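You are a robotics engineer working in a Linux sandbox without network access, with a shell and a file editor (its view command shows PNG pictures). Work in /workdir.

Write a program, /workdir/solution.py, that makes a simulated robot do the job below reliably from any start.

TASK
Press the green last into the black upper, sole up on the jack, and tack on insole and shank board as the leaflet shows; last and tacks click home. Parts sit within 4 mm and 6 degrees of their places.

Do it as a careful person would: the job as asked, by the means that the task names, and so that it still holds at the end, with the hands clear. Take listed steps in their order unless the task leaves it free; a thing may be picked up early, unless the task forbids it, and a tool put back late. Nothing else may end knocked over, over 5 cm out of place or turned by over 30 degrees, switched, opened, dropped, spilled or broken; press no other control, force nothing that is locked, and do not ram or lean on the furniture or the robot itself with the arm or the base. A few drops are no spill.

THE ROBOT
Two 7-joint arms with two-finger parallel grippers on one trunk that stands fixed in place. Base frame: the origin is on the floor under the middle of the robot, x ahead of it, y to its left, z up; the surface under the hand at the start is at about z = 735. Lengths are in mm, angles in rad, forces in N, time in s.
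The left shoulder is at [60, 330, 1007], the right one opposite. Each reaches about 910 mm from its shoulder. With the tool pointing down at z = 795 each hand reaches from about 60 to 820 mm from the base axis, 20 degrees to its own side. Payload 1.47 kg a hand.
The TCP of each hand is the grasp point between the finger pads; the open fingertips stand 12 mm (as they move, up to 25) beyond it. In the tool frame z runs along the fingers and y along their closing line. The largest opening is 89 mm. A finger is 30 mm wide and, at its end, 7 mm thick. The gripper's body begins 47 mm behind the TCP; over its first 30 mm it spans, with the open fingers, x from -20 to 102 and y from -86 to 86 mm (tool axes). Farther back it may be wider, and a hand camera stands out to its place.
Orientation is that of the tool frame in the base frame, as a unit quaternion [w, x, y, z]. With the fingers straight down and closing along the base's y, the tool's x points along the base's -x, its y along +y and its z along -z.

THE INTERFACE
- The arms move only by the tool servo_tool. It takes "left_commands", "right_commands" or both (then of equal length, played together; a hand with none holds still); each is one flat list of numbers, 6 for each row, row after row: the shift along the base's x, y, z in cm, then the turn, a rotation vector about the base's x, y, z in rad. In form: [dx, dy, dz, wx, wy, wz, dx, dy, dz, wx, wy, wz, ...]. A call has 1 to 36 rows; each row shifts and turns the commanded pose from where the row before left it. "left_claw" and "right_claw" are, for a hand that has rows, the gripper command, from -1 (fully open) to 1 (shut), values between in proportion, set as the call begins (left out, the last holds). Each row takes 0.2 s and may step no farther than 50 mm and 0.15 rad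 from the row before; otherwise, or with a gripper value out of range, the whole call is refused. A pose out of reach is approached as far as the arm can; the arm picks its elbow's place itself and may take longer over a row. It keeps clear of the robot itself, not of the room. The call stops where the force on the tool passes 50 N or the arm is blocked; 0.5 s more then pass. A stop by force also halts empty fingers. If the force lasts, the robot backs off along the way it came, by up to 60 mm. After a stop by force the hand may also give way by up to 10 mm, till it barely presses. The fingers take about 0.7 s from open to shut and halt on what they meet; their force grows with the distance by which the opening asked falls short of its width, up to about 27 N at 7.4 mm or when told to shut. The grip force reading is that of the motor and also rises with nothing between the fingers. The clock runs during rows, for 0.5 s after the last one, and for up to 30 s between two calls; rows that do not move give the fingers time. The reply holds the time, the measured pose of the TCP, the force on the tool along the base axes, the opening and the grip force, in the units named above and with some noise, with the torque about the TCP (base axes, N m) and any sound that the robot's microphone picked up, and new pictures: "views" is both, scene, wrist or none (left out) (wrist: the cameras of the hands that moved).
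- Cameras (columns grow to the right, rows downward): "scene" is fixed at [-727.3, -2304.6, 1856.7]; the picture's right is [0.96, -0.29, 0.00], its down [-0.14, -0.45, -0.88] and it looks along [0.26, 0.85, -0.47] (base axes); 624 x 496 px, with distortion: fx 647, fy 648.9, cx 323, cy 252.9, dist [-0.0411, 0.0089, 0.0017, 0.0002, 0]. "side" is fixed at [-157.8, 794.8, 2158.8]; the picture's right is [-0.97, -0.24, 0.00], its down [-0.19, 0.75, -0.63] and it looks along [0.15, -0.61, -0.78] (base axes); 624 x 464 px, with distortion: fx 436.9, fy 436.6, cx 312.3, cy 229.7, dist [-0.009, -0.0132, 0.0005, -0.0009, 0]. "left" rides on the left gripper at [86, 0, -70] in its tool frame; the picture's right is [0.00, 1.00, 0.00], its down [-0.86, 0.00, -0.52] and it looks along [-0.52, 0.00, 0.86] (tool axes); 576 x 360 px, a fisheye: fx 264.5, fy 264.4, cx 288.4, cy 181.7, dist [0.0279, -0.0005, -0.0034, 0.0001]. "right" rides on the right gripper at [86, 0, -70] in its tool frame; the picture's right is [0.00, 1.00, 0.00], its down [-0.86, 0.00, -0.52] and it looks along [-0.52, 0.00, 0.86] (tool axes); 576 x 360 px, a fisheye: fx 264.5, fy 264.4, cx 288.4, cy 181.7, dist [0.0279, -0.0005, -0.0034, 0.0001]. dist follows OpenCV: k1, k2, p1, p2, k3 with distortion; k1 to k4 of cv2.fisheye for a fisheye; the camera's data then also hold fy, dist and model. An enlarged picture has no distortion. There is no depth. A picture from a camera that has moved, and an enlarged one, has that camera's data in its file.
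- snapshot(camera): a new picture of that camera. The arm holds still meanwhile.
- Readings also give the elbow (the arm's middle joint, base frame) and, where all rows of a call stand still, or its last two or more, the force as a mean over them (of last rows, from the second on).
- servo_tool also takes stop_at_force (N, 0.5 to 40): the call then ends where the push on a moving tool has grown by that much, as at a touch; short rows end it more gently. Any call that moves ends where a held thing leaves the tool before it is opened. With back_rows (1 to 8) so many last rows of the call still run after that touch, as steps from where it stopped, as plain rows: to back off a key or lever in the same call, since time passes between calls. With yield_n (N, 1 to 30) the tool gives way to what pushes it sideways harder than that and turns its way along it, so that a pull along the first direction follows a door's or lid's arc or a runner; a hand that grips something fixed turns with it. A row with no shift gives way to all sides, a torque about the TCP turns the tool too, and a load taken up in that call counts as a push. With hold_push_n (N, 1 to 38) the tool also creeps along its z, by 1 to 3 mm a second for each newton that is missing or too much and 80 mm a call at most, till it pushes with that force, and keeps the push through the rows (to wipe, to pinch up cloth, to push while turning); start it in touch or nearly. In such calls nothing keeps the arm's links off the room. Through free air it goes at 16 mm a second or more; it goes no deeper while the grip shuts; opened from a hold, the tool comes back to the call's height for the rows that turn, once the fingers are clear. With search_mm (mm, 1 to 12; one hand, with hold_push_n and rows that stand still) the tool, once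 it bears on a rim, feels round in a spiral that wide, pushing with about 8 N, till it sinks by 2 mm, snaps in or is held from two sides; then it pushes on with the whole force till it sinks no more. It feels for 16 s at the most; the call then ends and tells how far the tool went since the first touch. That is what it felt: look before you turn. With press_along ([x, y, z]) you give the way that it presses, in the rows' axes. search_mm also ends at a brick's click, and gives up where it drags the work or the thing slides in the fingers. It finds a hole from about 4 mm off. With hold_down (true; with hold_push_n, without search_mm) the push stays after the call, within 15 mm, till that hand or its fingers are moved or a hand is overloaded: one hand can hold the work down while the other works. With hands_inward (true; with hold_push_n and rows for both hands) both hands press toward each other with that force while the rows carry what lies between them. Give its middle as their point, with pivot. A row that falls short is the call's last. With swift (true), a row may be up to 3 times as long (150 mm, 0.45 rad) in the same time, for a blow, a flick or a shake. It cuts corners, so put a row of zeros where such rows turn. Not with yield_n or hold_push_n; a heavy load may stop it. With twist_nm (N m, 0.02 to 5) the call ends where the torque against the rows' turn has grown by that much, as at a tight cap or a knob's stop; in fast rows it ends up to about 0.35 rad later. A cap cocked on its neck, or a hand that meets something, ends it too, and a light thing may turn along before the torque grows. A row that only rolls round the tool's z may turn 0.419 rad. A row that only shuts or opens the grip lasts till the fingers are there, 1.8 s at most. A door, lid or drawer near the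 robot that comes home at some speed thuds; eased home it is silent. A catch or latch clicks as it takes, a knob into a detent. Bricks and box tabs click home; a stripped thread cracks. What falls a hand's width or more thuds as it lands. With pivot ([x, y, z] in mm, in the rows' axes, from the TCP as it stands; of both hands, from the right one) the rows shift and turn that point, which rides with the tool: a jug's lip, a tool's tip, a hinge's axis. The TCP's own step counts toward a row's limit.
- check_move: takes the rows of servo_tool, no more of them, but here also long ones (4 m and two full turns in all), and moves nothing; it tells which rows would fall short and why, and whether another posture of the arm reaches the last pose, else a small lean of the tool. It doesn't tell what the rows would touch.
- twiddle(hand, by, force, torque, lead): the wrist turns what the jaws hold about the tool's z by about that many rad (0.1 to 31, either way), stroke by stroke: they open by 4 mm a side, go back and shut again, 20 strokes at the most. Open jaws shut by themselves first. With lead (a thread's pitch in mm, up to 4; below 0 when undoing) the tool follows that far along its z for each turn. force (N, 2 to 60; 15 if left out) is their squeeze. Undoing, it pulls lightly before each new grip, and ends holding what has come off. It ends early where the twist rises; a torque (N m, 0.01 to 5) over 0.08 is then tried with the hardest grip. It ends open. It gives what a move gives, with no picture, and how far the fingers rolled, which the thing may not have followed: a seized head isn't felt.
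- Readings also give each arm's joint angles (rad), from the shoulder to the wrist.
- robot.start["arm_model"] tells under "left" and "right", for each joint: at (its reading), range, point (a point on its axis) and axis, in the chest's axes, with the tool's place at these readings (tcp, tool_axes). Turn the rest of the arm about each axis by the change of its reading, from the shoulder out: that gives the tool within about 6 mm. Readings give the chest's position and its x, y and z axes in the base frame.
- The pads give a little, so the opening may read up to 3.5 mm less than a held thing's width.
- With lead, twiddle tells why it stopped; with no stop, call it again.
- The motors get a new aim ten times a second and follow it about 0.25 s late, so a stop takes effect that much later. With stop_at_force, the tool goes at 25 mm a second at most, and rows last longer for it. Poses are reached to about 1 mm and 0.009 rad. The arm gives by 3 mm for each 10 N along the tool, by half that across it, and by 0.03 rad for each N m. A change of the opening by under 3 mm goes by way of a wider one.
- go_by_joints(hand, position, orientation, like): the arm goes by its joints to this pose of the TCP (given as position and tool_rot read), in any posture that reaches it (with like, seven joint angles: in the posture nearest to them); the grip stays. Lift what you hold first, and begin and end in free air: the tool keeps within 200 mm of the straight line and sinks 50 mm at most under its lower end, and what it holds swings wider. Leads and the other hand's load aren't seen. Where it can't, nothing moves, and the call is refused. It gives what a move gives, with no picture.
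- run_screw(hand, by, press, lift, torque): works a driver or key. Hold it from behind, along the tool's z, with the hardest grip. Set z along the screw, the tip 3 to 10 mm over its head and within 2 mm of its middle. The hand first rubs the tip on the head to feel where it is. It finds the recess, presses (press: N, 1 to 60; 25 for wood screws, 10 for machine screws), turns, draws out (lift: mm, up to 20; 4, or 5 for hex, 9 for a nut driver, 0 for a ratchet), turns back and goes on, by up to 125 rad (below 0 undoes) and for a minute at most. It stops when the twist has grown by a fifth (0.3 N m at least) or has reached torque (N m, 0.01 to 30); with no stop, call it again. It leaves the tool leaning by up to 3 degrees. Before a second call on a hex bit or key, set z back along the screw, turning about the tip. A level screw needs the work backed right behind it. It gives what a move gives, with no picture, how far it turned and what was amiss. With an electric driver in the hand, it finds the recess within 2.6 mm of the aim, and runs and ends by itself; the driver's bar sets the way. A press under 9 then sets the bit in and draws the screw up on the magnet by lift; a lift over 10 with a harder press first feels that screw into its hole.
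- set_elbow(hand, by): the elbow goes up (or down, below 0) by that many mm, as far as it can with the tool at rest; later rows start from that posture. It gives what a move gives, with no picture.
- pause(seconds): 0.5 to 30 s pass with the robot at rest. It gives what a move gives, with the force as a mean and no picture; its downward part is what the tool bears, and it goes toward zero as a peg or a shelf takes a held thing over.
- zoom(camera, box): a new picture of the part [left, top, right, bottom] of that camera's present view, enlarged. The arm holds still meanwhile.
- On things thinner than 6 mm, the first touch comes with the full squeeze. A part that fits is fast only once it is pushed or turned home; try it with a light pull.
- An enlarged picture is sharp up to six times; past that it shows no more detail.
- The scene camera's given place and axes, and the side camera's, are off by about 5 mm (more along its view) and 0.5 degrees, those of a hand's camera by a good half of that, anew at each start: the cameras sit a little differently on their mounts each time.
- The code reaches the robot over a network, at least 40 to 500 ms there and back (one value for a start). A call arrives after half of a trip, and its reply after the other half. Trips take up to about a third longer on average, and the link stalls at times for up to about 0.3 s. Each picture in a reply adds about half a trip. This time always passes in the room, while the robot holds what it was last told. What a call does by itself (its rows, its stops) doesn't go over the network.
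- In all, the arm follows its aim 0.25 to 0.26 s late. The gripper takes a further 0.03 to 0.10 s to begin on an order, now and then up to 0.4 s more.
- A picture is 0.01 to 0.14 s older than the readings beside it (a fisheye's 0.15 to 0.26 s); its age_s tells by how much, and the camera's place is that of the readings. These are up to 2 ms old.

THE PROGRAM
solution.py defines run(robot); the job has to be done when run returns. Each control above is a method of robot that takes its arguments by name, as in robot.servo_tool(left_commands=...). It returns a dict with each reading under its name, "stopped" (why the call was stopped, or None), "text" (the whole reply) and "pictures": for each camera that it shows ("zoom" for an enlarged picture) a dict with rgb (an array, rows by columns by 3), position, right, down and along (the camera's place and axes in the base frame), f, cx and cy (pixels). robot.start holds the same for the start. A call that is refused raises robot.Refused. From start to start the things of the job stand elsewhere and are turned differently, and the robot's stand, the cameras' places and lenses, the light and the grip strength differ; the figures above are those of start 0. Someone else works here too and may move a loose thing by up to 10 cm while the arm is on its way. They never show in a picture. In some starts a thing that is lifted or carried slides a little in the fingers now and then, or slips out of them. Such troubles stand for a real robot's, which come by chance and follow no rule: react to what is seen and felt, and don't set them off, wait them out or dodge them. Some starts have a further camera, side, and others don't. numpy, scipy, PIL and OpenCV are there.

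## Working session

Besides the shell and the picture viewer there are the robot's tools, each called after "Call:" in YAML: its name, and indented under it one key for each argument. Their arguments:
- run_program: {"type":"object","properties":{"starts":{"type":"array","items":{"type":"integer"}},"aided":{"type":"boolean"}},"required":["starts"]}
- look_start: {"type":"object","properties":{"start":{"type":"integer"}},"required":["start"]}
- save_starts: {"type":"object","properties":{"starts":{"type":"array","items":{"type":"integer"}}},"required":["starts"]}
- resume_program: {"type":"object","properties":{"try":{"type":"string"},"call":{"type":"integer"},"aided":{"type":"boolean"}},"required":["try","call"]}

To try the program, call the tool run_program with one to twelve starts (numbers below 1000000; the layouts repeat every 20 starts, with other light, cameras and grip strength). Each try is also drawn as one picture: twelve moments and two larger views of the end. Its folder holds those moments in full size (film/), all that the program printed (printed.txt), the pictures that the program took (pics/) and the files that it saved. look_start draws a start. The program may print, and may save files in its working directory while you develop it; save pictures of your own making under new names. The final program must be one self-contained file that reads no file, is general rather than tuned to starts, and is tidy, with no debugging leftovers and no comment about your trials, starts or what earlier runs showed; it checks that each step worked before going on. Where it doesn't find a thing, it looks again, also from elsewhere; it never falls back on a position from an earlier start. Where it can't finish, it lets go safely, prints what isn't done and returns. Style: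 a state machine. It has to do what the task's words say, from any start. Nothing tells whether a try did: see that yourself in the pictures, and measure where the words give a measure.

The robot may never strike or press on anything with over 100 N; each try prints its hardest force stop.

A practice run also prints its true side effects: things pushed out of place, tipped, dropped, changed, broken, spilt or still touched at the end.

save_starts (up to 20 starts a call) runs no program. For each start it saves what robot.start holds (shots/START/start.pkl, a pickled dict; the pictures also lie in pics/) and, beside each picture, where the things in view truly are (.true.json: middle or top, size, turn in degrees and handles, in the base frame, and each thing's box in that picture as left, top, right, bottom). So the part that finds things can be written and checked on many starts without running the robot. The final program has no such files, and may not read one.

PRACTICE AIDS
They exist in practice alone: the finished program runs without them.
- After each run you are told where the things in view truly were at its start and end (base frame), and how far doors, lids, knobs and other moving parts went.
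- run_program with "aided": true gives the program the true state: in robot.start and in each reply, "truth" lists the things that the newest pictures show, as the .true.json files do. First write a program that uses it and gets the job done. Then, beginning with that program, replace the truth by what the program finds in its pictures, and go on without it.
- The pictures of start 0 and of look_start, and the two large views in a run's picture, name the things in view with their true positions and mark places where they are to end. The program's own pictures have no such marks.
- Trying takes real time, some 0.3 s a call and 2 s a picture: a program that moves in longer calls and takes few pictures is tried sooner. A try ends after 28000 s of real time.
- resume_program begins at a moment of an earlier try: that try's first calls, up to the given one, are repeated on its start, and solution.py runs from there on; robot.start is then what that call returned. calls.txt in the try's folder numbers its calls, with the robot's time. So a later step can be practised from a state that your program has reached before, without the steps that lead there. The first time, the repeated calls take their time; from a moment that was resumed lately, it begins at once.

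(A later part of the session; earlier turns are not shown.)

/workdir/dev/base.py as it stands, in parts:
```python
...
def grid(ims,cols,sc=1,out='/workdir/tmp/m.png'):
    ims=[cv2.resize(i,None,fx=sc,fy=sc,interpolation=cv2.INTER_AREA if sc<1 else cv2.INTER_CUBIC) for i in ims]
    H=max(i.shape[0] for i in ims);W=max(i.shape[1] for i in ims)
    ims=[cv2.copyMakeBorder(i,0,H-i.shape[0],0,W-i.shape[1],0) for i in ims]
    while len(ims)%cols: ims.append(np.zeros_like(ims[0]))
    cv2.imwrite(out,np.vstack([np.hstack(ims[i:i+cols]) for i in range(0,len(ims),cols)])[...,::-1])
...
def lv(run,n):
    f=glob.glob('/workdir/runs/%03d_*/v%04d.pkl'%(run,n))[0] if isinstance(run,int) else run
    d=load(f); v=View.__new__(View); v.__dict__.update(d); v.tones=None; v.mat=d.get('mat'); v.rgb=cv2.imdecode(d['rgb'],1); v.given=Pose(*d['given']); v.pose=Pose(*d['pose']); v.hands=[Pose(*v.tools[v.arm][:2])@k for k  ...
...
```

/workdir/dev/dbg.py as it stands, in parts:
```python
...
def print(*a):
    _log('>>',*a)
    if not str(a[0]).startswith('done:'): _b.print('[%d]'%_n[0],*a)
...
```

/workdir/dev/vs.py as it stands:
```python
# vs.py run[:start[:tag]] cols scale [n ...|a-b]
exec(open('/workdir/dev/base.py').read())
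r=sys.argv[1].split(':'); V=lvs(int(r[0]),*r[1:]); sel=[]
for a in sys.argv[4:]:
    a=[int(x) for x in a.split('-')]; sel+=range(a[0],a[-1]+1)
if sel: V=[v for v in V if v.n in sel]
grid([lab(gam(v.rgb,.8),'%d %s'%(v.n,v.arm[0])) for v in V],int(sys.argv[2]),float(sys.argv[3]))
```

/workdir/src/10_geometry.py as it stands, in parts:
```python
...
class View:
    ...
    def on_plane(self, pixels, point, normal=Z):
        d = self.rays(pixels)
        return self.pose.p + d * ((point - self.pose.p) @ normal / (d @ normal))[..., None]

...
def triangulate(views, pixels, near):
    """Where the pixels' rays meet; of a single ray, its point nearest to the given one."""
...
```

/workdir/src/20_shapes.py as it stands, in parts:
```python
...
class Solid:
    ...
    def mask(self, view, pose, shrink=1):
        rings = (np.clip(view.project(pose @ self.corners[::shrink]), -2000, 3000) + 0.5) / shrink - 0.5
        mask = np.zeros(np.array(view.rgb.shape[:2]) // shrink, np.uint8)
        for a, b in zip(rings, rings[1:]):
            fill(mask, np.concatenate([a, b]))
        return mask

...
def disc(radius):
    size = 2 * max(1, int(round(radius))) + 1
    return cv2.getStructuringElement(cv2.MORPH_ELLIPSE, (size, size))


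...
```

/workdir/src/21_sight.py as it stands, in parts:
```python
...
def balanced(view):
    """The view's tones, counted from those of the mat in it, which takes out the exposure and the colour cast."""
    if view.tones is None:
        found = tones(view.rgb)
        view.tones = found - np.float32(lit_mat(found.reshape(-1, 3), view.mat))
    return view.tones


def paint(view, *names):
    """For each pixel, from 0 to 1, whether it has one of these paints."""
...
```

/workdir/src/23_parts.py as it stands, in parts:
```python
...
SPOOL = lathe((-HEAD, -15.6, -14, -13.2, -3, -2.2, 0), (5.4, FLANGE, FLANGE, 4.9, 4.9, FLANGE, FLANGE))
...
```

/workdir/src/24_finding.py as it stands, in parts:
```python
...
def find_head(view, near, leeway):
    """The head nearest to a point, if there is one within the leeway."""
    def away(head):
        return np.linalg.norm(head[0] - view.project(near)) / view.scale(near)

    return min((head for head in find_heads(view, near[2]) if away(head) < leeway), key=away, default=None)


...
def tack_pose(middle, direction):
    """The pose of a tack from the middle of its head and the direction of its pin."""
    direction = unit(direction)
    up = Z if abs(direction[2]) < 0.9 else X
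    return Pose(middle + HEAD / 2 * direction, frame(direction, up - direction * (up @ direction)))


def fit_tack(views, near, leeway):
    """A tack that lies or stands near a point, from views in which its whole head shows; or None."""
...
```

Call:
run_program:
  starts: [200,201,202,203,204,205,206,207,208,209,210,211]
  aided: false

```text
start 200: the program ran to its end; ended at 732 s after 479 calls; force stops 0; side effects: none; picture: runs/037_start200/film.png
truly, at the start (base frame, mm): moulded upper middle [683.0, 230.0, 773.0], turned 2.0 degrees; punched insole middle [619.0, -32.0, 750.0], turned -1.0 degrees; shank board middle [563.0, -120.0, 750.0], turned -1.0 degrees; tack-holed last middle [660.0, 357.0, 777.0], turned 0.0 degrees; insole tack middle [499.0, 73.0, 741.0], turned 143.0 degrees; insole tack middle [505.0, -193.0, 741.0], turned -67.0 degrees; insole tack middle [748.0, -184.0, 741.0], turned 106.0 degrees; steel shank strip middle [560.0, -288.0, 750.0], turned 0.0 degrees; tack block middle [630.0, -200.0, 746.0], turned -90.0 degrees; insole rest middle [618.0, -66.0, 742.0], turned -91.0 degrees; chestnut lift middle [520.0, -375.0, 752.0], turned 0.0 degrees; ribbed heel tip middle [598.0, -375.0, 753.0], turned -90.0 degrees; cork filler middle [685.0, -288.0, 751.0], turned 0.0 degrees; soling parts board middle [635.0, -390.0, 742.0], turned -90.0 degrees; tan lift middle [674.0, -375.0, 752.0], turned 0.0 degrees
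truly, at the end (base frame, mm): moulded upper middle [660.0, 106.0, 821.0], turned 0.0 degrees; punched insole middle [661.0, 106.0, 861.0], turned 0.0 degrees; shank board middle [612.0, 106.0, 864.0], turned 0.0 degrees; tack-holed last middle [660.0, 105.0, 817.0], turned 1.0 degrees; insole tack middle [661.0, 106.0, 866.0], turned 3.0 degrees; insole tack middle [736.0, 106.0, 863.0], turned 0.0 degrees; insole tack middle [566.0, 105.0, 866.0], turned 179.0 degrees; chestnut lift middle [520.0, -375.0, 752.0], turned 0.0 degrees; steel shank strip middle [560.0, -288.0, 750.0], turned 0.0 degrees; ribbed heel tip middle [598.0, -375.0, 753.0], turned -90.0 degrees; soling parts board middle [635.0, -390.0, 742.0], turned -90.0 degrees; left-foot leather outsole middle [635.0, -479.0, 751.0], turned 0.0 degrees; tan lift middle [674.0, -375.0, 752.0], turned 0.0 degrees
[479] 4 of 4 clicks heard, 3 tacks seen in their places

start 201: the program ran to its end; ended at 785 s after 473 calls; force stops 0; side effects: none; picture: runs/037_start201/film.png
truly, at the start (base frame, mm): moulded upper middle [517.0, 186.0, 773.0], turned -1.0 degrees; punched insole middle [534.0, -76.0, 750.0], turned 0.0 degrees; shank board middle [479.0, -165.0, 750.0], turned 0.0 degrees; tack-holed last middle [523.0, 304.0, 777.0], turned 1.0 degrees; insole tack middle [478.0, -221.0, 741.0], turned 97.0 degrees; insole tack middle [536.0, -217.0, 741.0], turned 73.0 degrees; insole tack middle [664.0, -244.0, 741.0], turned 124.0 degrees; steel shank strip middle [460.0, -338.0, 750.0], turned 0.0 degrees; chestnut lift middle [420.0, -425.0, 752.0], turned 0.0 degrees; ribbed heel tip middle [498.0, -425.0, 753.0], turned -90.0 degrees; tack block middle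 [530.0, -250.0, 746.0], turned -90.0 degrees; cork filler middle [585.0, -338.0, 751.0], turned 0.0 degrees; tan lift middle [574.0, -425.0, 752.0], turned 0.0 degrees; soling parts board middle [535.0, -440.0, 742.0], turned -90.0 degrees; left-foot leather outsole middle [535.0, -529.0, 751.0], turned 0.0 degrees; dark lift middle [652.0, -425.0, 752.0], turned 0.0 degrees
truly, at the end (base frame, mm): moulded upper middle [559.0, 56.0, 820.0], turned 1.0 degrees; punched insole middle [560.0, 56.0, 861.0], turned 0.0 degrees; shank board middle [510.0, 56.0, 864.0], turned 0.0 degrees; tack-holed last middle [559.0, 56.0, 817.0], turned 0.0 degrees; insole tack middle [560.0, 56.0, 866.0], turned 155.0 degrees; insole tack middle [465.0, 56.0, 866.0], turned -168.0 degrees; insole tack middle [635.0, 56.0, 863.0], turned 180.0 degrees; chestnut lift middle [420.0, -425.0, 752.0], turned 0.0 degrees; steel shank strip middle [460.0, -338.0, 750.0], turned 0.0 degrees; ribbed heel tip middle [498.0, -425.0, 753.0], turned -90.0 degrees; soling parts board middle [535.0, -440.0, 742.0], turned -90.0 degrees; tan lift middle [574.0, -425.0, 752.0], turned 0.0 degrees; tack block middle [530.0, -250.0, 746.0], turned -90.0 degrees; cork filler middle [585.0, -338.0, 751.0], turned 0.0 degrees; left-foot leather outsole middle [535.0, -529.0, 751.0], turned 0.0 degrees; dark lift middle [652.0, -425.0, 752.0], turned 0.0 degrees
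[467] 4 of 4 clicks heard, 3 tacks seen in their places

start 202: the program ran to its end; ended at 815 s after 444 calls; force stops 0; side effects: none; picture: runs/037_start202/film.png
truly, at the start (base frame, mm): moulded upper middle [373.0, 288.0, 773.0], turned 1.0 degrees; punched insole middle [400.0, 20.0, 750.0], turned 0.0 degrees; shank board middle [345.0, -70.0, 750.0], turned 0.0 degrees; tack-holed last middle [454.0, 409.0, 777.0], turned 2.0 degrees; insole tack middle [282.0, -153.0, 741.0], turned 97.0 degrees; insole tack middle [369.0, -120.0, 741.0], turned 126.0 degrees; insole tack middle [530.0, -155.0, 741.0], turned 175.0 degrees; tack block middle [380.0, -150.0, 746.0], turned -90.0 degrees; insole rest middle [400.0, -15.0, 742.0], turned -90.0 degrees; cork filler middle [435.0, -238.0, 751.0], turned 0.0 degrees; steel shank strip middle [310.0, -238.0, 750.0], turned 0.0 degrees; ribbed heel tip middle [348.0, -325.0, 753.0], turned -90.0 degrees; tan lift middle [424.0, -325.0, 752.0], turned 0.0 degrees; chestnut lift middle [270.0, -325.0, 752.0], turned 0.0 degrees; soling parts board middle [385.0, -340.0, 742.0], turned -90.0 degrees; dark lift middle [502.0, -325.0, 752.0], turned 0.0 degrees
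truly, at the end (base frame, mm): moulded upper middle [409.0, 156.0, 820.0], turned 0.0 degrees; punched insole middle [410.0, 155.0, 861.0], turned 1.0 degrees; shank board middle [359.0, 155.0, 864.0], turned 0.0 degrees; tack-holed last middle [409.0, 155.0, 817.0], turned 1.0 degrees; insole tack middle [485.0, 157.0, 863.0], turned -7.0 degrees; insole tack middle [315.0, 154.0, 866.0], turned 171.0 degrees; insole tack middle [410.0, 156.0, 866.0], turned 174.0 degrees; ribbed heel tip middle [348.0, -325.0, 753.0], turned -90.0 degrees; left-foot leather outsole middle [385.0, -430.0, 751.0], turned 0.0 degrees; tan lift middle [424.0, -325.0, 752.0], turned 0.0 degrees; chestnut lift middle [270.0, -325.0, 752.0], turned 0.0 degrees; soling parts board middle [385.0, -340.0, 742.0], turned -90.0 degrees; steel shank strip middle [310.0, -238.0, 750.0], turned 0.0 degrees; dark lift middle [502.0, -325.0, 752.0], turned 0.0 degrees; cork filler middle [435.0, -238.0, 751.0], turned 0.0 degrees; star nut middle [575.0, -445.0, 744.0], turned 90.0 degrees
[444] 4 of 4 clicks heard, 3 tacks seen in their places

start 203: the program ran to its end; ended at 649 s after 389 calls; force stops 0; side effects: none; picture: runs/037_start203/film.png
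truly, at the start (base frame, mm): moulded upper middle [555.0, 139.0, 773.0], turned -1.0 degrees; punched insole middle [508.0, -124.0, 750.0], turned 2.0 degrees; shank board middle [456.0, -215.0, 750.0], turned 2.0 degrees; tack-holed last middle [547.0, 259.0, 777.0], turned -1.0 degrees; insole tack middle [423.0, -282.0, 741.0], turned 35.0 degrees; insole tack middle [613.0, -308.0, 741.0], turned 162.0 degrees; insole tack middle [657.0, -289.0, 741.0], turned 62.0 degrees; steel shank strip middle [460.0, -388.0, 750.0], turned 0.0 degrees; tack block middle [530.0, -300.0, 746.0], turned -90.0 degrees; chestnut lift middle [420.0, -475.0, 752.0], turned 0.0 degrees; ribbed heel tip middle [498.0, -475.0, 753.0], turned -90.0 degrees; cork filler middle [585.0, -388.0, 751.0], turned 0.0 degrees; tan lift middle [574.0, -475.0, 752.0], turned 0.0 degrees; soling parts board middle [535.0, -490.0, 742.0], turned -90.0 degrees; insole rest middle [509.0, -158.0, 742.0], turned -88.0 degrees; dark lift middle [652.0, -475.0, 752.0], turned 0.0 degrees
truly, at the end (base frame, mm): moulded upper middle [560.0, 6.0, 821.0], turned 1.0 degrees; punched insole middle [562.0, 5.0, 861.0], turned 1.0 degrees; shank board middle [512.0, 4.0, 864.0], turned 1.0 degrees; tack-holed last middle [560.0, 6.0, 817.0], turned 1.0 degrees; insole tack middle [561.0, 6.0, 866.0], turned -180.0 degrees; insole tack middle [466.0, 4.0, 866.0], turned 179.0 degrees; insole tack middle [636.0, 7.0, 863.0], turned -179.0 degrees; steel shank strip middle [460.0, -388.0, 750.0], turned 0.0 degrees; chestnut lift middle [420.0, -475.0, 752.0], turned 0.0 degrees; ribbed heel tip middle [498.0, -475.0, 753.0], turned -90.0 degrees; tack block middle [530.0, -300.0, 746.0], turned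 -90.0 degrees; cork filler middle [585.0, -388.0, 751.0], turned 0.0 degrees; soling parts board middle [535.0, -490.0, 742.0], turned -90.0 degrees; tan lift middle [574.0, -475.0, 752.0], turned 0.0 degrees; left-foot leather outsole middle [535.0, -580.0, 751.0], turned 0.0 degrees; insole rest middle [509.0, -158.0, 742.0], turned -88.0 degrees
[389] 4 of 4 clicks heard, 3 tacks seen in their places

start 204: the program did not end by itself; ended at 37274 s after 22144 calls; force stops 0; side effects: none; picture: runs/037_start204/film.png
truly, at the start (base frame, mm): moulded upper middle [376.0, 196.0, 773.0], turned 1.0 degrees; punched insole middle [412.0, -74.0, 750.0], turned 0.0 degrees; shank board middle [357.0, -164.0, 750.0], turned 0.0 degrees; tack-holed last middle [393.0, 319.0, 777.0], turned -6.0 degrees; insole tack middle [316.0, -264.0, 757.0], turned 90.0 degrees; insole tack middle [299.0, -220.0, 741.0], turned -85.0 degrees; insole tack middle [489.0, -234.0, 741.0], turned -122.0 degrees; cork filler middle [435.0, -338.0, 751.0], turned 0.0 degrees; tack block middle [356.0, -264.0, 746.0], turned -90.0 degrees; steel shank strip middle [310.0, -338.0, 750.0], turned 0.0 degrees; tan lift middle [424.0, -425.0, 752.0], turned 0.0 degrees; ribbed heel tip middle [348.0, -425.0, 753.0], turned -90.0 degrees; dark lift middle [502.0, -425.0, 752.0], turned 0.0 degrees; soling parts board middle [385.0, -440.0, 742.0], turned -90.0 degrees; chestnut lift middle [270.0, -425.0, 752.0], turned 0.0 degrees; insole rest middle [412.0, -109.0, 742.0], turned -90.0 degrees
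truly, at the end (base frame, mm): moulded upper middle [410.0, 55.0, 820.0], turned 0.0 degrees; punched insole middle [411.0, 55.0, 861.0], turned 0.0 degrees; shank board middle [361.0, 55.0, 864.0], turned 0.0 degrees; tack-holed last middle [410.0, 55.0, 817.0], turned 0.0 degrees; insole tack middle [316.0, -264.0, 757.0], turned 90.0 degrees; insole tack middle [316.0, 55.0, 866.0], turned -158.0 degrees; insole tack middle [411.0, 55.0, 866.0], turned 179.0 degrees; steel shank strip middle [310.0, -338.0, 750.0], turned 0.0 degrees; chestnut lift middle [270.0, -425.0, 752.0], turned 0.0 degrees; tack block middle [356.0, -264.0, 746.0], turned -90.0 degrees; ribbed heel tip middle [348.0, -425.0, 753.0], turned -90.0 degrees; cork filler middle [435.0, -338.0, 751.0], turned 0.0 degrees; soling parts board middle [385.0, -440.0, 742.0], turned -90.0 degrees; tan lift middle [424.0, -425.0, 752.0], turned 0.0 degrees; left-foot leather outsole middle [385.0, -530.0, 751.0], turned 0.0 degrees; dark lift middle [502.0, -425.0, 752.0], turned 0.0 degrees
[90] TURN_SHOE: the left arm was stopped on its way (stopped in row 18 (left hand): the held thing left the tool; the commanded pose is now the measured one)
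[295] PICK_SHEET: the right arm did not get where it should (stopped in row 3 (right hand): the held thing left the tool; the commanded pose is now the measured one)
[325] PICK_SHEET: the shank board is not where it was seen

start 205: the program ran to its end; ended at 703 s after 426 calls; force stops 0; side effects: none; picture: runs/037_start205/film.png
truly, at the start (base frame, mm): moulded upper middle [498.0, 289.0, 773.0], turned 4.0 degrees; punched insole middle [500.0, 20.0, 750.0], turned 0.0 degrees; shank board middle [445.0, -70.0, 750.0], turned 0.0 degrees; tack-holed last middle [451.0, 416.0, 777.0], turned -2.0 degrees; insole tack middle [331.0, 73.0, 741.0], turned -45.0 degrees; insole tack middle [460.0, -149.0, 757.0], turned 92.0 degrees; insole tack middle [557.0, 91.0, 745.0], turned -40.0 degrees; tack block middle [460.0, -149.0, 746.0], turned -88.0 degrees; insole rest middle [500.0, -15.0, 742.0], turned -90.0 degrees; steel shank strip middle [410.0, -238.0, 750.0], turned 0.0 degrees; cork filler middle [535.0, -238.0, 751.0], turned 0.0 degrees; ribbed heel tip middle [448.0, -325.0, 753.0], turned -90.0 degrees; tan lift middle [524.0, -325.0, 752.0], turned 0.0 degrees; chestnut lift middle [370.0, -325.0, 752.0], turned 0.0 degrees; soling parts board middle [485.0, -340.0, 742.0], turned -90.0 degrees; dark lift middle [602.0, -325.0, 752.0], turned 0.0 degrees
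truly, at the end (base frame, mm): moulded upper middle [509.0, 156.0, 820.0], turned 1.0 degrees; punched insole middle [510.0, 156.0, 861.0], turned 1.0 degrees; shank board middle [461.0, 156.0, 864.0], turned 1.0 degrees; tack-holed last middle [509.0, 156.0, 817.0], turned 1.0 degrees; insole tack middle [585.0, 157.0, 863.0], turned -1.0 degrees; insole tack middle [416.0, 154.0, 866.0], turned 73.0 degrees; insole tack middle [511.0, 156.0, 866.0], turned -151.0 degrees; chestnut lift middle [370.0, -325.0, 752.0], turned 0.0 degrees; ribbed heel tip middle [448.0, -325.0, 753.0], turned -90.0 degrees; left-foot leather outsole middle [485.0, -430.0, 751.0], turned 0.0 degrees; steel shank strip middle [410.0, -238.0, 750.0], turned 0.0 degrees; soling parts board middle [485.0, -340.0, 742.0], turned -90.0 degrees; tan lift middle [524.0, -325.0, 752.0], turned 0.0 degrees; cork filler middle [535.0, -238.0, 751.0], turned 0.0 degrees; dark lift middle [602.0, -325.0, 752.0], turned 0.0 degrees; tack block middle [460.0, -149.0, 746.0], turned -88.0 degrees
[426] 4 of 4 clicks heard, 3 tacks seen in their places

start 206: the program ran to its end; ended at 737 s after 413 calls; force stops 0; side effects: none; picture: runs/037_start206/film.png
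truly, at the start (base frame, mm): moulded upper middle [403.0, 249.0, 773.0], turned 2.0 degrees; punched insole middle [400.0, -30.0, 750.0], turned 0.0 degrees; shank board middle [345.0, -120.0, 750.0], turned 0.0 degrees; tack-holed last middle [458.0, 370.0, 777.0], turned -2.0 degrees; insole tack middle [257.0, -195.0, 741.0], turned -49.0 degrees; insole tack middle [380.0, -200.0, 757.0], turned 90.0 degrees; insole tack middle [426.0, 48.0, 747.0], turned 10.0 degrees; tack block middle [380.0, -200.0, 746.0], turned -90.0 degrees; steel shank strip middle [310.0, -288.0, 750.0], turned 0.0 degrees; cork filler middle [435.0, -288.0, 751.0], turned 0.0 degrees; insole rest middle [400.0, -65.0, 742.0], turned -90.0 degrees; ribbed heel tip middle [348.0, -375.0, 753.0], turned -90.0 degrees; tan lift middle [424.0, -375.0, 752.0], turned 0.0 degrees; chestnut lift middle [270.0, -375.0, 752.0], turned 0.0 degrees; soling parts board middle [385.0, -390.0, 742.0], turned -90.0 degrees; dark lift middle [502.0, -375.0, 752.0], turned 0.0 degrees
truly, at the end (base frame, mm): moulded upper middle [408.0, 107.0, 820.0], turned 1.0 degrees; punched insole middle [409.0, 107.0, 861.0], turned 1.0 degrees; shank board middle [359.0, 106.0, 864.0], turned 1.0 degrees; tack-holed last middle [408.0, 107.0, 817.0], turned 1.0 degrees; insole tack middle [485.0, 108.0, 863.0], turned -2.0 degrees; insole tack middle [315.0, 105.0, 866.0], turned 70.0 degrees; insole tack middle [410.0, 107.0, 866.0], turned 154.0 degrees; ribbed heel tip middle [348.0, -375.0, 753.0], turned -90.0 degrees; tan lift middle [424.0, -375.0, 752.0], turned 0.0 degrees; chestnut lift middle [270.0, -375.0, 752.0], turned 0.0 degrees; soling parts board middle [385.0, -390.0, 742.0],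 turned -90.0 degrees; left-foot leather outsole middle [385.0, -480.0, 751.0], turned 0.0 degrees; steel shank strip middle [310.0, -288.0, 750.0], turned 0.0 degrees; cork filler middle [435.0, -288.0, 751.0], turned 0.0 degrees; dark lift middle [502.0, -375.0, 752.0], turned 0.0 degrees; tack block middle [380.0, -200.0, 746.0], turned -90.0 degrees
[413] 4 of 4 clicks heard, 3 tacks seen in their places

start 207: the program ran to its end; ended at 748 s after 423 calls; force stops 0; side effects: none; picture: runs/037_start207/film.png
truly, at the start (base frame, mm): moulded upper middle [477.0, 331.0, 773.0], turned 2.0 degrees; punched insole middle [488.0, 71.0, 750.0], turned 0.0 degrees; shank board middle [433.0, -18.0, 750.0], turned 0.0 degrees; tack-holed last middle [423.0, 459.0, 777.0], turned 3.0 degrees; insole tack middle [335.0, -92.0, 741.0], turned -134.0 degrees; insole tack middle [425.0, -130.0, 741.0], turned -76.0 degrees; insole tack middle [607.0, -112.0, 741.0], turned -146.0 degrees; tack block middle [430.0, -100.0, 746.0], turned -90.0 degrees; cork filler middle [485.0, -188.0, 751.0], turned 0.0 degrees; insole rest middle [488.0, 37.0, 742.0], turned -90.0 degrees; steel shank strip middle [360.0, -188.0, 750.0], turned 0.0 degrees; tan lift middle [474.0, -275.0, 752.0], turned 0.0 degrees; dark lift middle [552.0, -275.0, 752.0], turned 0.0 degrees; ribbed heel tip middle [398.0, -275.0, 753.0], turned -90.0 degrees; soling parts board middle [435.0, -290.0, 742.0], turned -90.0 degrees; chestnut lift middle [320.0, -275.0, 752.0], turned 0.0 degrees
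truly, at the end (base frame, mm): moulded upper middle [459.0, 207.0, 820.0], turned 1.0 degrees; punched insole middle [460.0, 207.0, 861.0], turned 1.0 degrees; shank board middle [410.0, 207.0, 864.0], turned 1.0 degrees; tack-holed last middle [459.0, 207.0, 817.0], turned 1.0 degrees; insole tack middle [535.0, 209.0, 863.0], turned -179.0 degrees; insole tack middle [365.0, 205.0, 866.0], turned -173.0 degrees; insole tack middle [460.0, 207.0, 866.0], turned -179.0 degrees; left-foot leather outsole middle [437.0, -380.0, 751.0], turned -1.0 degrees; ribbed heel tip middle [400.0, -275.0, 753.0], turned -91.0 degrees; chestnut lift middle [323.0, -274.0, 752.0], turned -1.0 degrees; soling parts board middle [437.0, -290.0, 742.0], turned -91.0 degrees; tan lift middle [476.0, -275.0, 752.0], turned -1.0 degrees; steel shank strip middle [363.0, -187.0, 750.0], turned 0.0 degrees; dark lift middle [554.0, -276.0, 752.0], turned -1.0 degrees; cork filler middle [488.0, -188.0, 751.0], turned -1.0 degrees; sole clamp bar middle [298.0, -595.0, 745.0], turned -90.0 degrees
[423] 4 of 4 clicks heard, 3 tacks seen in their places

start 208: the program ran to its end; ended at 672 s after 422 calls; force stops 0; side effects: none; picture: runs/037_start208/film.png
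truly, at the start (base frame, mm): moulded upper middle [355.0, 344.0, 773.0], turned 1.0 degrees; punched insole middle [417.0, 56.0, 750.0], turned 1.0 degrees; shank board middle [364.0, -35.0, 750.0], turned 1.0 degrees; tack-holed last middle [389.0, 461.0, 777.0], turned -2.0 degrees; insole tack middle [245.0, -25.0, 741.0], turned 165.0 degrees; insole tack middle [407.0, -104.0, 757.0], turned 92.0 degrees; insole tack middle [594.0, -104.0, 741.0], turned -119.0 degrees; tack block middle [407.0, -104.0, 746.0], turned -88.0 degrees; cork filler middle [435.0, -188.0, 751.0], turned 0.0 degrees; insole rest middle [417.0, 22.0, 742.0], turned -89.0 degrees; dark lift middle [502.0, -275.0, 752.0], turned 0.0 degrees; tan lift middle [424.0, -275.0, 752.0], turned 0.0 degrees; steel shank strip middle [310.0, -188.0, 750.0], turned 0.0 degrees; lasting leaflet middle [676.0, 151.0, 868.0], turned -87.0 degrees; ribbed heel tip middle [348.0, -275.0, 753.0], turned -90.0 degrees; soling parts board middle [385.0, -290.0, 742.0], turned -90.0 degrees
truly, at the end (base frame, mm): moulded upper middle [410.0, 206.0, 820.0], turned 0.0 degrees; punched insole middle [411.0, 206.0, 861.0], turned 0.0 degrees; shank board middle [361.0, 206.0, 864.0], turned 0.0 degrees; tack-holed last middle [410.0, 206.0, 817.0], turned 0.0 degrees; insole tack middle [486.0, 206.0, 863.0], turned 179.0 degrees; insole tack middle [316.0, 206.0, 866.0], turned 72.0 degrees; insole tack middle [411.0, 206.0, 866.0], turned 179.0 degrees; left-foot leather outsole middle [385.0, -380.0, 751.0], turned 0.0 degrees; ribbed heel tip middle [348.0, -275.0, 753.0], turned -90.0 degrees; tan lift middle [424.0, -275.0, 752.0], turned 0.0 degrees; soling parts board middle [385.0,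 -290.0, 742.0], turned -90.0 degrees; chestnut lift middle [270.0, -275.0, 752.0], turned 0.0 degrees; dark lift middle [502.0, -275.0, 752.0], turned 0.0 degrees; steel shank strip middle [310.0, -188.0, 750.0], turned 0.0 degrees; cork filler middle [435.0, -188.0, 751.0], turned 0.0 degrees; star nut middle [575.0, -395.0, 744.0], turned 90.0 degrees
[419] 4 of 4 clicks heard, 3 tacks seen in their places

start 209: the program ran to its end; ended at 1070 s after 553 calls; force stops 0; side effects: none; picture: runs/037_start209/film.png
truly, at the start (base frame, mm): moulded upper middle [419.0, 286.0, 773.0], turned 5.0 degrees; punched insole middle [444.0, 28.0, 750.0], turned 1.0 degrees; shank board middle [390.0, -63.0, 750.0], turned 1.0 degrees; tack-holed last middle [439.0, 411.0, 777.0], turned -2.0 degrees; insole tack middle [341.0, -136.0, 741.0], turned 151.0 degrees; insole tack middle [412.0, -158.0, 757.0], turned 86.0 degrees; insole tack middle [612.0, -142.0, 741.0], turned -141.0 degrees; tack block middle [412.0, -158.0, 746.0], turned -94.0 degrees; cork filler middle [485.0, -238.0, 751.0], turned 0.0 degrees; steel shank strip middle [360.0, -238.0, 750.0], turned 0.0 degrees; ribbed heel tip middle [398.0, -325.0, 753.0], turned -90.0 degrees; tan lift middle [474.0, -325.0, 752.0], turned 0.0 degrees; insole rest middle [445.0, -7.0, 742.0], turned -89.0 degrees; chestnut lift middle [320.0, -325.0, 752.0], turned 0.0 degrees; soling parts board middle [435.0, -340.0, 742.0], turned -90.0 degrees; dark lift middle [552.0, -325.0, 752.0], turned 0.0 degrees
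truly, at the end (base frame, mm): moulded upper middle [459.0, 155.0, 820.0], turned -1.0 degrees; punched insole middle [461.0, 153.0, 861.0], turned -1.0 degrees; shank board middle [411.0, 156.0, 864.0], turned -1.0 degrees; tack-holed last middle [459.0, 154.0, 817.0], turned -1.0 degrees; insole tack middle [535.0, 153.0, 863.0], turned 170.0 degrees; insole tack middle [365.0, 156.0, 866.0], turned 65.0 degrees; insole tack middle [460.0, 154.0, 866.0], turned -46.0 degrees; ribbed heel tip middle [398.0, -325.0, 753.0], turned -90.0 degrees; chestnut lift middle [320.0, -325.0, 752.0], turned 0.0 degrees; left-foot leather outsole middle [435.0, -430.0, 751.0], turned 0.0 degrees; soling parts board middle [435.0, -340.0, 742.0], turned -90.0 degrees; tan lift middle [474.0, -325.0, 752.0], turned 0.0 degrees; steel shank strip middle [360.0, -238.0, 750.0], turned 0.0 degrees; cork filler middle [485.0, -238.0, 751.0], turned 0.0 degrees; dark lift middle [552.0, -325.0, 752.0], turned 0.0 degrees; tack block middle [412.0, -158.0, 746.0], turned -94.0 degrees
[201] PICK_SHEET: the right arm did not get where it should (stopped in row 7 (right hand): the held thing left the tool; the commanded pose is now the measured one)
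[292] PICK_SHEET: the right arm did not get where it should (stopped in row 7 (right hand): the held thing left the tool; the commanded pose is now the measured one)
[383] DRIVE_TACK: the right arm was stopped on its way (stopped in row 15 (right hand): the held thing left the tool; the commanded pose is now the measured one)
[552] 4 of 4 clicks heard, 3 tacks seen in their places

start 210: the program ran to its end; ended at 922 s after 582 calls; force stops 0; side effects: none; picture: runs/037_start210/film.png
truly, at the start (base frame, mm): moulded upper middle [408.0, 244.0, 773.0], turned -2.0 degrees; punched insole middle [450.0, -30.0, 750.0], turned 0.0 degrees; shank board middle [395.0, -120.0, 750.0], turned 0.0 degrees; tack-holed last middle [455.0, 375.0, 777.0], turned -2.0 degrees; insole tack middle [296.0, 135.0, 741.0], turned -169.0 degrees; insole tack middle [317.0, -192.0, 741.0], turned -42.0 degrees; insole tack middle [634.0, -109.0, 741.0], turned 73.0 degrees; tack block middle [430.0, -200.0, 746.0], turned -90.0 degrees; cork filler middle [485.0, -288.0, 751.0], turned 0.0 degrees; insole rest middle [450.0, -65.0, 742.0], turned -90.0 degrees; steel shank strip middle [360.0, -288.0, 750.0], turned 0.0 degrees; ribbed heel tip middle [398.0, -375.0, 753.0], turned -90.0 degrees; tan lift middle [474.0, -375.0, 752.0], turned 0.0 degrees; chestnut lift middle [320.0, -375.0, 752.0], turned 0.0 degrees; soling parts board middle [435.0, -390.0, 742.0], turned -90.0 degrees; dark lift middle [552.0, -375.0, 752.0], turned 0.0 degrees
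truly, at the end (base frame, mm): moulded upper middle [459.0, 106.0, 820.0], turned 0.0 degrees; punched insole middle [460.0, 105.0, 861.0], turned 0.0 degrees; shank board middle [411.0, 105.0, 864.0], turned 0.0 degrees; tack-holed last middle [459.0, 105.0, 817.0], turned 0.0 degrees; insole tack middle [365.0, 105.0, 866.0], turned 9.0 degrees; insole tack middle [535.0, 106.0, 863.0], turned 176.0 degrees; insole tack middle [460.0, 106.0, 866.0], turned 178.0 degrees; ribbed heel tip middle [398.0, -375.0, 753.0], turned -90.0 degrees; chestnut lift middle [320.0, -375.0, 752.0], turned 0.0 degrees; steel shank strip middle [360.0, -288.0, 750.0], turned 0.0 degrees; tan lift middle [474.0, -375.0, 752.0], turned 0.0 degrees; soling parts board middle [435.0, -390.0, 742.0], turned -90.0 degrees; left-foot leather outsole middle [435.0, -480.0, 751.0], turned 0.0 degrees; cork filler middle [485.0, -288.0, 751.0], turned 0.0 degrees; dark lift middle [552.0, -375.0, 752.0], turned 0.0 degrees; tack block middle [430.0, -200.0, 746.0], turned -90.0 degrees
[116] PICK_SHOE: the left arm did not get where it should (stopped in row 8 (left hand): the held thing left the tool; the commanded pose is now the measured one)
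[162] PICK_SHOE: the left arm did not get where it should (stopped in row 8 (left hand): the held thing left the tool; the commanded pose is now the measured one)
[252] PICK_SHOE: the last has been moved
[582] 4 of 4 clicks heard, 3 tacks seen in their places

start 211: the program ran to its end; ended at 856 s after 501 calls; force stops 0; side effects: none; picture: runs/037_start211/film.png
truly, at the start (base frame, mm): moulded upper middle [543.0, 143.0, 773.0], turned -2.0 degrees; punched insole middle [540.0, -125.0, 750.0], turned -2.0 degrees; shank board middle [482.0, -213.0, 750.0], turned -2.0 degrees; tack-holed last middle [531.0, 267.0, 777.0], turned -4.0 degrees; insole tack middle [433.0, -294.0, 741.0], turned 95.0 degrees; insole tack middle [625.0, -276.0, 741.0], turned -166.0 degrees; insole tack middle [654.0, -283.0, 741.0], turned 52.0 degrees; steel shank strip middle [460.0, -388.0, 750.0], turned 0.0 degrees; chestnut lift middle [420.0, -475.0, 752.0], turned 0.0 degrees; tack block middle [530.0, -300.0, 746.0], turned -90.0 degrees; ribbed heel tip middle [498.0, -475.0, 753.0], turned -90.0 degrees; cork filler middle [585.0, -388.0, 751.0], turned 0.0 degrees; insole rest middle [539.0, -160.0, 742.0], turned -92.0 degrees
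truly, at the end (base frame, mm): moulded upper middle [559.0, 6.0, 820.0], turned 0.0 degrees; punched insole middle [560.0, 5.0, 861.0], turned 0.0 degrees; shank board middle [510.0, 6.0, 864.0], turned 0.0 degrees; tack-holed last middle [559.0, 5.0, 817.0], turned 0.0 degrees; insole tack middle [561.0, 6.0, 866.0], turned 169.0 degrees; insole tack middle [466.0, 5.0, 866.0], turned -71.0 degrees; insole tack middle [636.0, 6.0, 863.0], turned -174.0 degrees; steel shank strip middle [460.0, -388.0, 750.0], turned 0.0 degrees; chestnut lift middle [420.0, -475.0, 752.0], turned 0.0 degrees; ribbed heel tip middle [498.0, -475.0, 753.0], turned -90.0 degrees; tack block middle [530.0, -300.0, 746.0], turned -90.0 degrees; cork filler middle [585.0, -388.0, 751.0], turned 0.0 degrees; soling parts board middle [535.0, -490.0, 742.0], turned -90.0 degrees; tan lift middle [574.0, -475.0, 752.0], turned 0.0 degrees; left-foot leather outsole middle [535.0, -579.0, 751.0], turned 0.0 degrees; insole rest middle [539.0, -160.0, 742.0], turned -92.0 degrees
[83] PICK_SHOE: the upper has been moved
[501] 4 of 4 clicks heard, 3 tacks seen in their places
```

```bash
cd /workdir; ls runs/037_start204 | head -5; ls runs/037_start204 | wc -l; du -sh runs/037_start204; wc -l runs/037_start204/log.txt; grep -n "FIND_TACK" runs/037_start204/log.txt | head -40; grep -c fit_tack runs/037_start204/log.txt; grep fit_tack runs/037_start204/log.txt | head -20; tail -20 runs/037_start204/calls.txt | cut -c1-200
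```

```text
calls.txt
film
film.png
log.txt
pics
8425
5.1G	runs/037_start204
4361 runs/037_start204/log.txt
9:71 t126 FIND_TACK clearing of the jack
101:389 t606 FIND_TACK waist tack
115:429 t663 FIND_TACK heel tack
121:450 t711 FIND_TACK heel tack
137:493 t770 FIND_TACK toe tack
138:515 t802 FIND_TACK toe tack
144:534 t842 FIND_TACK toe tack
145:555 t870 FIND_TACK toe tack
151:574 t909 FIND_TACK toe tack
152:595 t936 FIND_TACK toe tack
158:614 t974 FIND_TACK toe tack
159:635 t1000 FIND_TACK toe tack
165:654 t1037 FIND_TACK toe tack
171:673 t1072 FIND_TACK toe tack
172:694 t1101 FIND_TACK toe tack
178:713 t1140 FIND_TACK toe tack
179:734 t1167 FIND_TACK toe tack
185:753 t1205 FIND_TACK toe tack
186:774 t1232 FIND_TACK toe tack
192:793 t1272 FIND_TACK toe tack
198:812 t1305 FIND_TACK toe tack
199:833 t1334 FIND_TACK toe tack
205:852 t1372 FIND_TACK toe tack
206:873 t1400 FIND_TACK toe tack
212:892 t1438 FIND_TACK toe tack
213:913 t1464 FIND_TACK toe tack
219:932 t1500 FIND_TACK toe tack
225:951 t1533 FIND_TACK toe tack
226:972 t1562 FIND_TACK toe tack
232:991 t1599 FIND_TACK toe tack
233:1012 t1628 FIND_TACK toe tack
239:1031 t1665 FIND_TACK toe tack
240:1052 t1692 FIND_TACK toe tack
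246:1071 t1732 FIND_TACK toe tack
252:1090 t1766 FIND_TACK toe tack
253:1111 t1795 FIND_TACK toe tack
259:1130 t1833 FIND_TACK toe tack
260:1151 t1861 FIND_TACK toe tack
266:1170 t1900 FIND_TACK toe tack
267:1191 t1926 FIND_TACK toe tack
3139
   [397] fit_tack head [ 482.1 -229.7  741.8] az -32 el -0
   [438] fit_tack None
   [441] fit_tack None
   [444] fit_tack None
   [447] fit_tack None
   [450] fit_tack None
   [457] fit_tack head [ 291.  -220.6  740.9] az 5 el -0
   [522] fit_tack None
   [525] fit_tack None
   [528] fit_tack None
   [531] fit_tack None
   [534] fit_tack None
   [562] fit_tack None
   [565] fit_tack None
   [568] fit_tack None
   [571] fit_tack None
   [574] fit_tack None
   [602] fit_tack None
   [605] fit_tack None
   [608] fit_tack None
22122 37243.4 s go_by_joints
22123 37244.5 s pause
22124 37244.6 s zoom
22125 37247.2 s go_by_joints
22126 37248.2 s pause
22127 37248.3 s zoom
22128 37250.4 s go_by_joints
22129 37251.5 s pause
22130 37251.5 s zoom
22131 37254.1 s go_by_joints
22132 37258.1 s go_by_joints
22133 37259.2 s pause
22134 37259.2 s zoom
22135 37259.4 s zoom
22136 37264.9 s go_by_joints
22137 37266.0 s pause
22138 37266.0 s zoom
22139 37273.1 s go_by_joints
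22140 37274.1 s pause
22141 37274.2 s zoom
```

```bash
cd /workdir; cat dev/base.py; python dev/vs.py 37:204 4 0.5 515-534
```

```text
import pickle,glob,json,sys
import numpy as np
np.set_printoptions(precision=2,suppress=True,linewidth=200)
for _f in sorted(glob.glob('/workdir/src/*.py')): exec(compile(open(_f).read(),_f,'exec'))
def load(f): return pickle.load(open(f,'rb'))
def mount6(c): return Pose(c[:3],spin(c[3:6]))
def grid(ims,cols,sc=1,out='/workdir/tmp/m.png'):
    ims=[cv2.resize(i,None,fx=sc,fy=sc,interpolation=cv2.INTER_AREA if sc<1 else cv2.INTER_CUBIC) for i in ims]
    H=max(i.shape[0] for i in ims);W=max(i.shape[1] for i in ims)
    ims=[cv2.copyMakeBorder(i,0,H-i.shape[0],0,W-i.shape[1],0) for i in ims]
    while len(ims)%cols: ims.append(np.zeros_like(ims[0]))
    cv2.imwrite(out,np.vstack([np.hstack(ims[i:i+cols]) for i in range(0,len(ims),cols)])[...,::-1])
def gam(rgb,g=.7): return (255*(rgb/255.)**g).astype(np.uint8)
def dots(im,uv,col=(255,0,0),r=1):
    for u in np.asarray(uv).reshape(-1,2):
        if np.abs(u).max()<1e4: cv2.circle(im,(int(round(u[0]*16)),int(round(u[1]*16))),int(r*16),col,-1,cv2.LINE_AA,4)
def qR(q): return Rotation.from_quat([q[1],q[2],q[3],q[0]]).as_matrix()
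def tool(c,h): return Pose(c[h+'_position'],qR(c[h+'_tool_rot']))
def lv(run,n):
    f=glob.glob('/workdir/runs/%03d_*/v%04d.pkl'%(run,n))[0] if isinstance(run,int) else run
    d=load(f); v=View.__new__(View); v.__dict__.update(d); v.tones=None; v.mat=d.get('mat'); v.rgb=cv2.imdecode(d['rgb'],1); v.given=Pose(*d['given']); v.pose=Pose(*d['pose']); v.hands=[Pose(*v.tools[v.arm][:2])@k for k in in_the_way(v.tools[v.arm][2])] if len(v.hands)==16 else v.hands; return v
def lvs(run,start='*',tag=None):
    V=[lv(f,0) for f in sorted(glob.glob('/workdir/runs/%03d_start%s/v[0-9][0-9][0-9][0-9].pkl'%(run,start)))]
    for a in('left','right'):
        W=[v for v in V if v.arm==a and v.mat is None]
        m=mat_tones(W[:3]) if W else None
        for v in W: v.mat=m
    return [v for v in V if tag is None or v.tag==tag]
def lab(im,t): im=np.ascontiguousarray(im); cv2.putText(im,str(t),(4,22),0,.8,(255,255,0),2); return im
def ps(P): return '%s r%s'%(P.p.round(1),np.degrees(rotvec(P.R)).round(1))
def psu(P): return '%s r%s'%(P.p.round(1),np.degrees(rotvec(P.R@DOWNWARD)).round(1))
DATA=[(17,1),(17,2),(17,3),(18,0),(18,6),(18,10),(18,15),(18,19),(18,12)]
def TT(v,n,i=0):
    t=v.truth[n][i]; return Pose(t['centre'],turn(Z,t['yaw']))
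def cal(r,s,tag=None):
    M=load('/workdir/tmp/mounts.pkl'); V=lvs(r,s,tag)
    for v in V: v.pose=v.given@Pose(*M[r,s,v.arm])
    return V

def T6(t):
    "true tack pose (frame under head, x along pin)"
    e=np.radians(t['tilt']-90); a=np.radians(t['yaw']+90); d=np.array([np.cos(e)*np.cos(a),np.cos(e)*np.sin(a),np.sin(e)])
    return np.array(t['centre'],float),d
```

View /workdir/tmp/m.png

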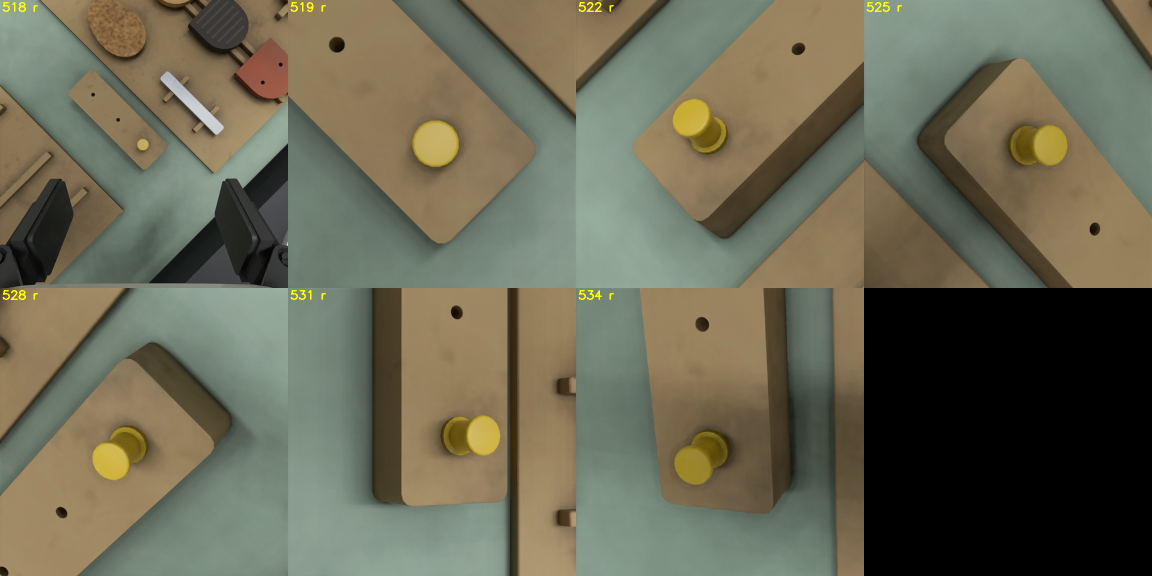

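```bash
cd /workdir; (cd runs/037_start204; rm -rf pics; ls | grep -E '^[vs]([0-9]{5}|[1-9][0-9]{3})\.' | xargs rm); cat > tmp/t4.py <<'E'
exec(open('/workdir/dev/base.py').read())
V=[lv('/workdir/runs/037_start204/v%04d.pkl'%n,0) for n in (519,522,525,528,531,534)]
ims=[]; near=np.array([316,-264,765.])
for v in V:
    h=find_head(v,near,22); B=balanced(v)
    m=SPOOL.mask(v,tack_pose(near,-Z))>0
    print(v.n,v.mat,None if h is None else (h[1].sum(),m.sum(),(h[1]&m).sum()/(h[1]|m).sum()))
    e=cv2.erode(np.uint8(m),disc(8))>0; ring=(cv2.dilate(np.uint8(m),disc(30))>0)&~(cv2.dilate(np.uint8(m),disc(10))>0)
    print('  in',np.percentile(B[e],(1,50,99),axis=0).T.ravel(),' ring',np.percentile(B[ring],(1,50,99),axis=0).T.ravel())
    ims.append(np.dstack([np.uint8(paint(v,'yellow')*255)]*3))
spot=V[0].on_plane(find_head(V[0],near,22)[0],745*Z)
for v in V[1:]:
    print(spot,find_head(v,spot,22) is not None, fit_tack([V[0],v],spot,22), fit_tack([V[0],v],near,22))
    heads=[find_head(w,near,22) for w in (V[0],v)]
    middle=triangulate([V[0],v],[p for p,_ in heads],near)
    def ov(t): return [((SPOOL.mask(w,t)>0)&m).sum()/((SPOOL.mask(w,t)>0)|m).sum() for w,(_,m) in zip((V[0],v),heads)]
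    print(middle,ov(tack_pose(middle,-Z)))
grid([v.rgb for v in V]+ims,6,.35)
E
python tmp/t4.py
```

```text
519 [ 5.08 -0.15 -0.11] (np.int64(4994), np.int64(6678), np.float64(0.5989041095890411))
  in [ 0.29  0.32  0.34  0.29  0.29  0.31 -0.65 -0.55 -0.51]  ring [-0.62 -0.21 -0.13  0.33  0.35  0.37 -0.27 -0.22 -0.19]
522 [ 5.08 -0.15 -0.11] (np.int64(8291), np.int64(7951), np.float64(0.9180444024563061))
  in [-0.81  0.1   0.16  0.31  0.33  0.43 -1.69 -1.19 -0.74]  ring [-0.45 -0.29 -0.19 -0.02  0.35  0.37 -0.27 -0.24 -0.01]
525 [ 5.08 -0.15 -0.11] (np.int64(8239), np.int64(7884), np.float64(0.88904510837727))
  in [-0.85  0.06  0.13  0.31  0.33  0.43 -1.73 -1.06 -0.7 ]  ring [-0.61 -0.33 -0.21  0.34  0.35  0.37 -0.28 -0.25 -0.21]
528 [ 5.08 -0.15 -0.11] (np.int64(8208), np.int64(7869), np.float64(0.9196417910447762))
  in [-0.65  0.25  0.28  0.31  0.33  0.41 -1.73 -1.06 -0.7 ]  ring [-0.55 -0.17 -0.1   0.33  0.35  0.37 -0.26 -0.24 -0.19]
531 [ 5.08 -0.15 -0.11] (np.int64(8191), np.int64(7814), np.float64(0.9539738737638872))
  in [-0.88  0.16  0.22  0.29  0.32  0.43 -1.71 -0.92 -0.57]  ring [-1.57 -0.3  -0.19  0.07  0.34  0.51 -0.94 -0.25 -0.07]
534 [ 5.08 -0.15 -0.11] (np.int64(8272), np.int64(7882), np.float64(0.9235532269587997))
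  in [-0.86 -0.1  -0.05  0.34  0.35  0.43 -1.84 -1.15 -0.84]  ring [-0.84 -0.49 -0.35  0.34  0.36  0.38 -0.27 -0.24 -0.2 ]
[ 316.5  -262.77  745.  ] True None None
[ 315.92 -262.81  764.13] [np.float64(0.5745489078822412), np.float64(0.94873959715354)]
[ 316.5  -262.77  745.  ] True None None
[ 316.05 -262.9   763.76] [np.float64(0.5841760043727795), np.float64(0.9446534773637577)]
[ 316.5  -262.77  745.  ] True None None
[ 315.9  -263.26  764.56] [np.float64(0.6331975846089033), np.float64(0.9117752113346828)]
[ 316.5  -262.77  745.  ] True None None
[ 315.88 -262.82  767.14] [np.float64(0.5816353887399464), np.float64(0.972972972972973)]
[ 316.5  -262.77  745.  ] True None None
[ 315.75 -262.99  764.22] [np.float64(0.6012675668228162), np.float64(0.9387582881253768)]
```

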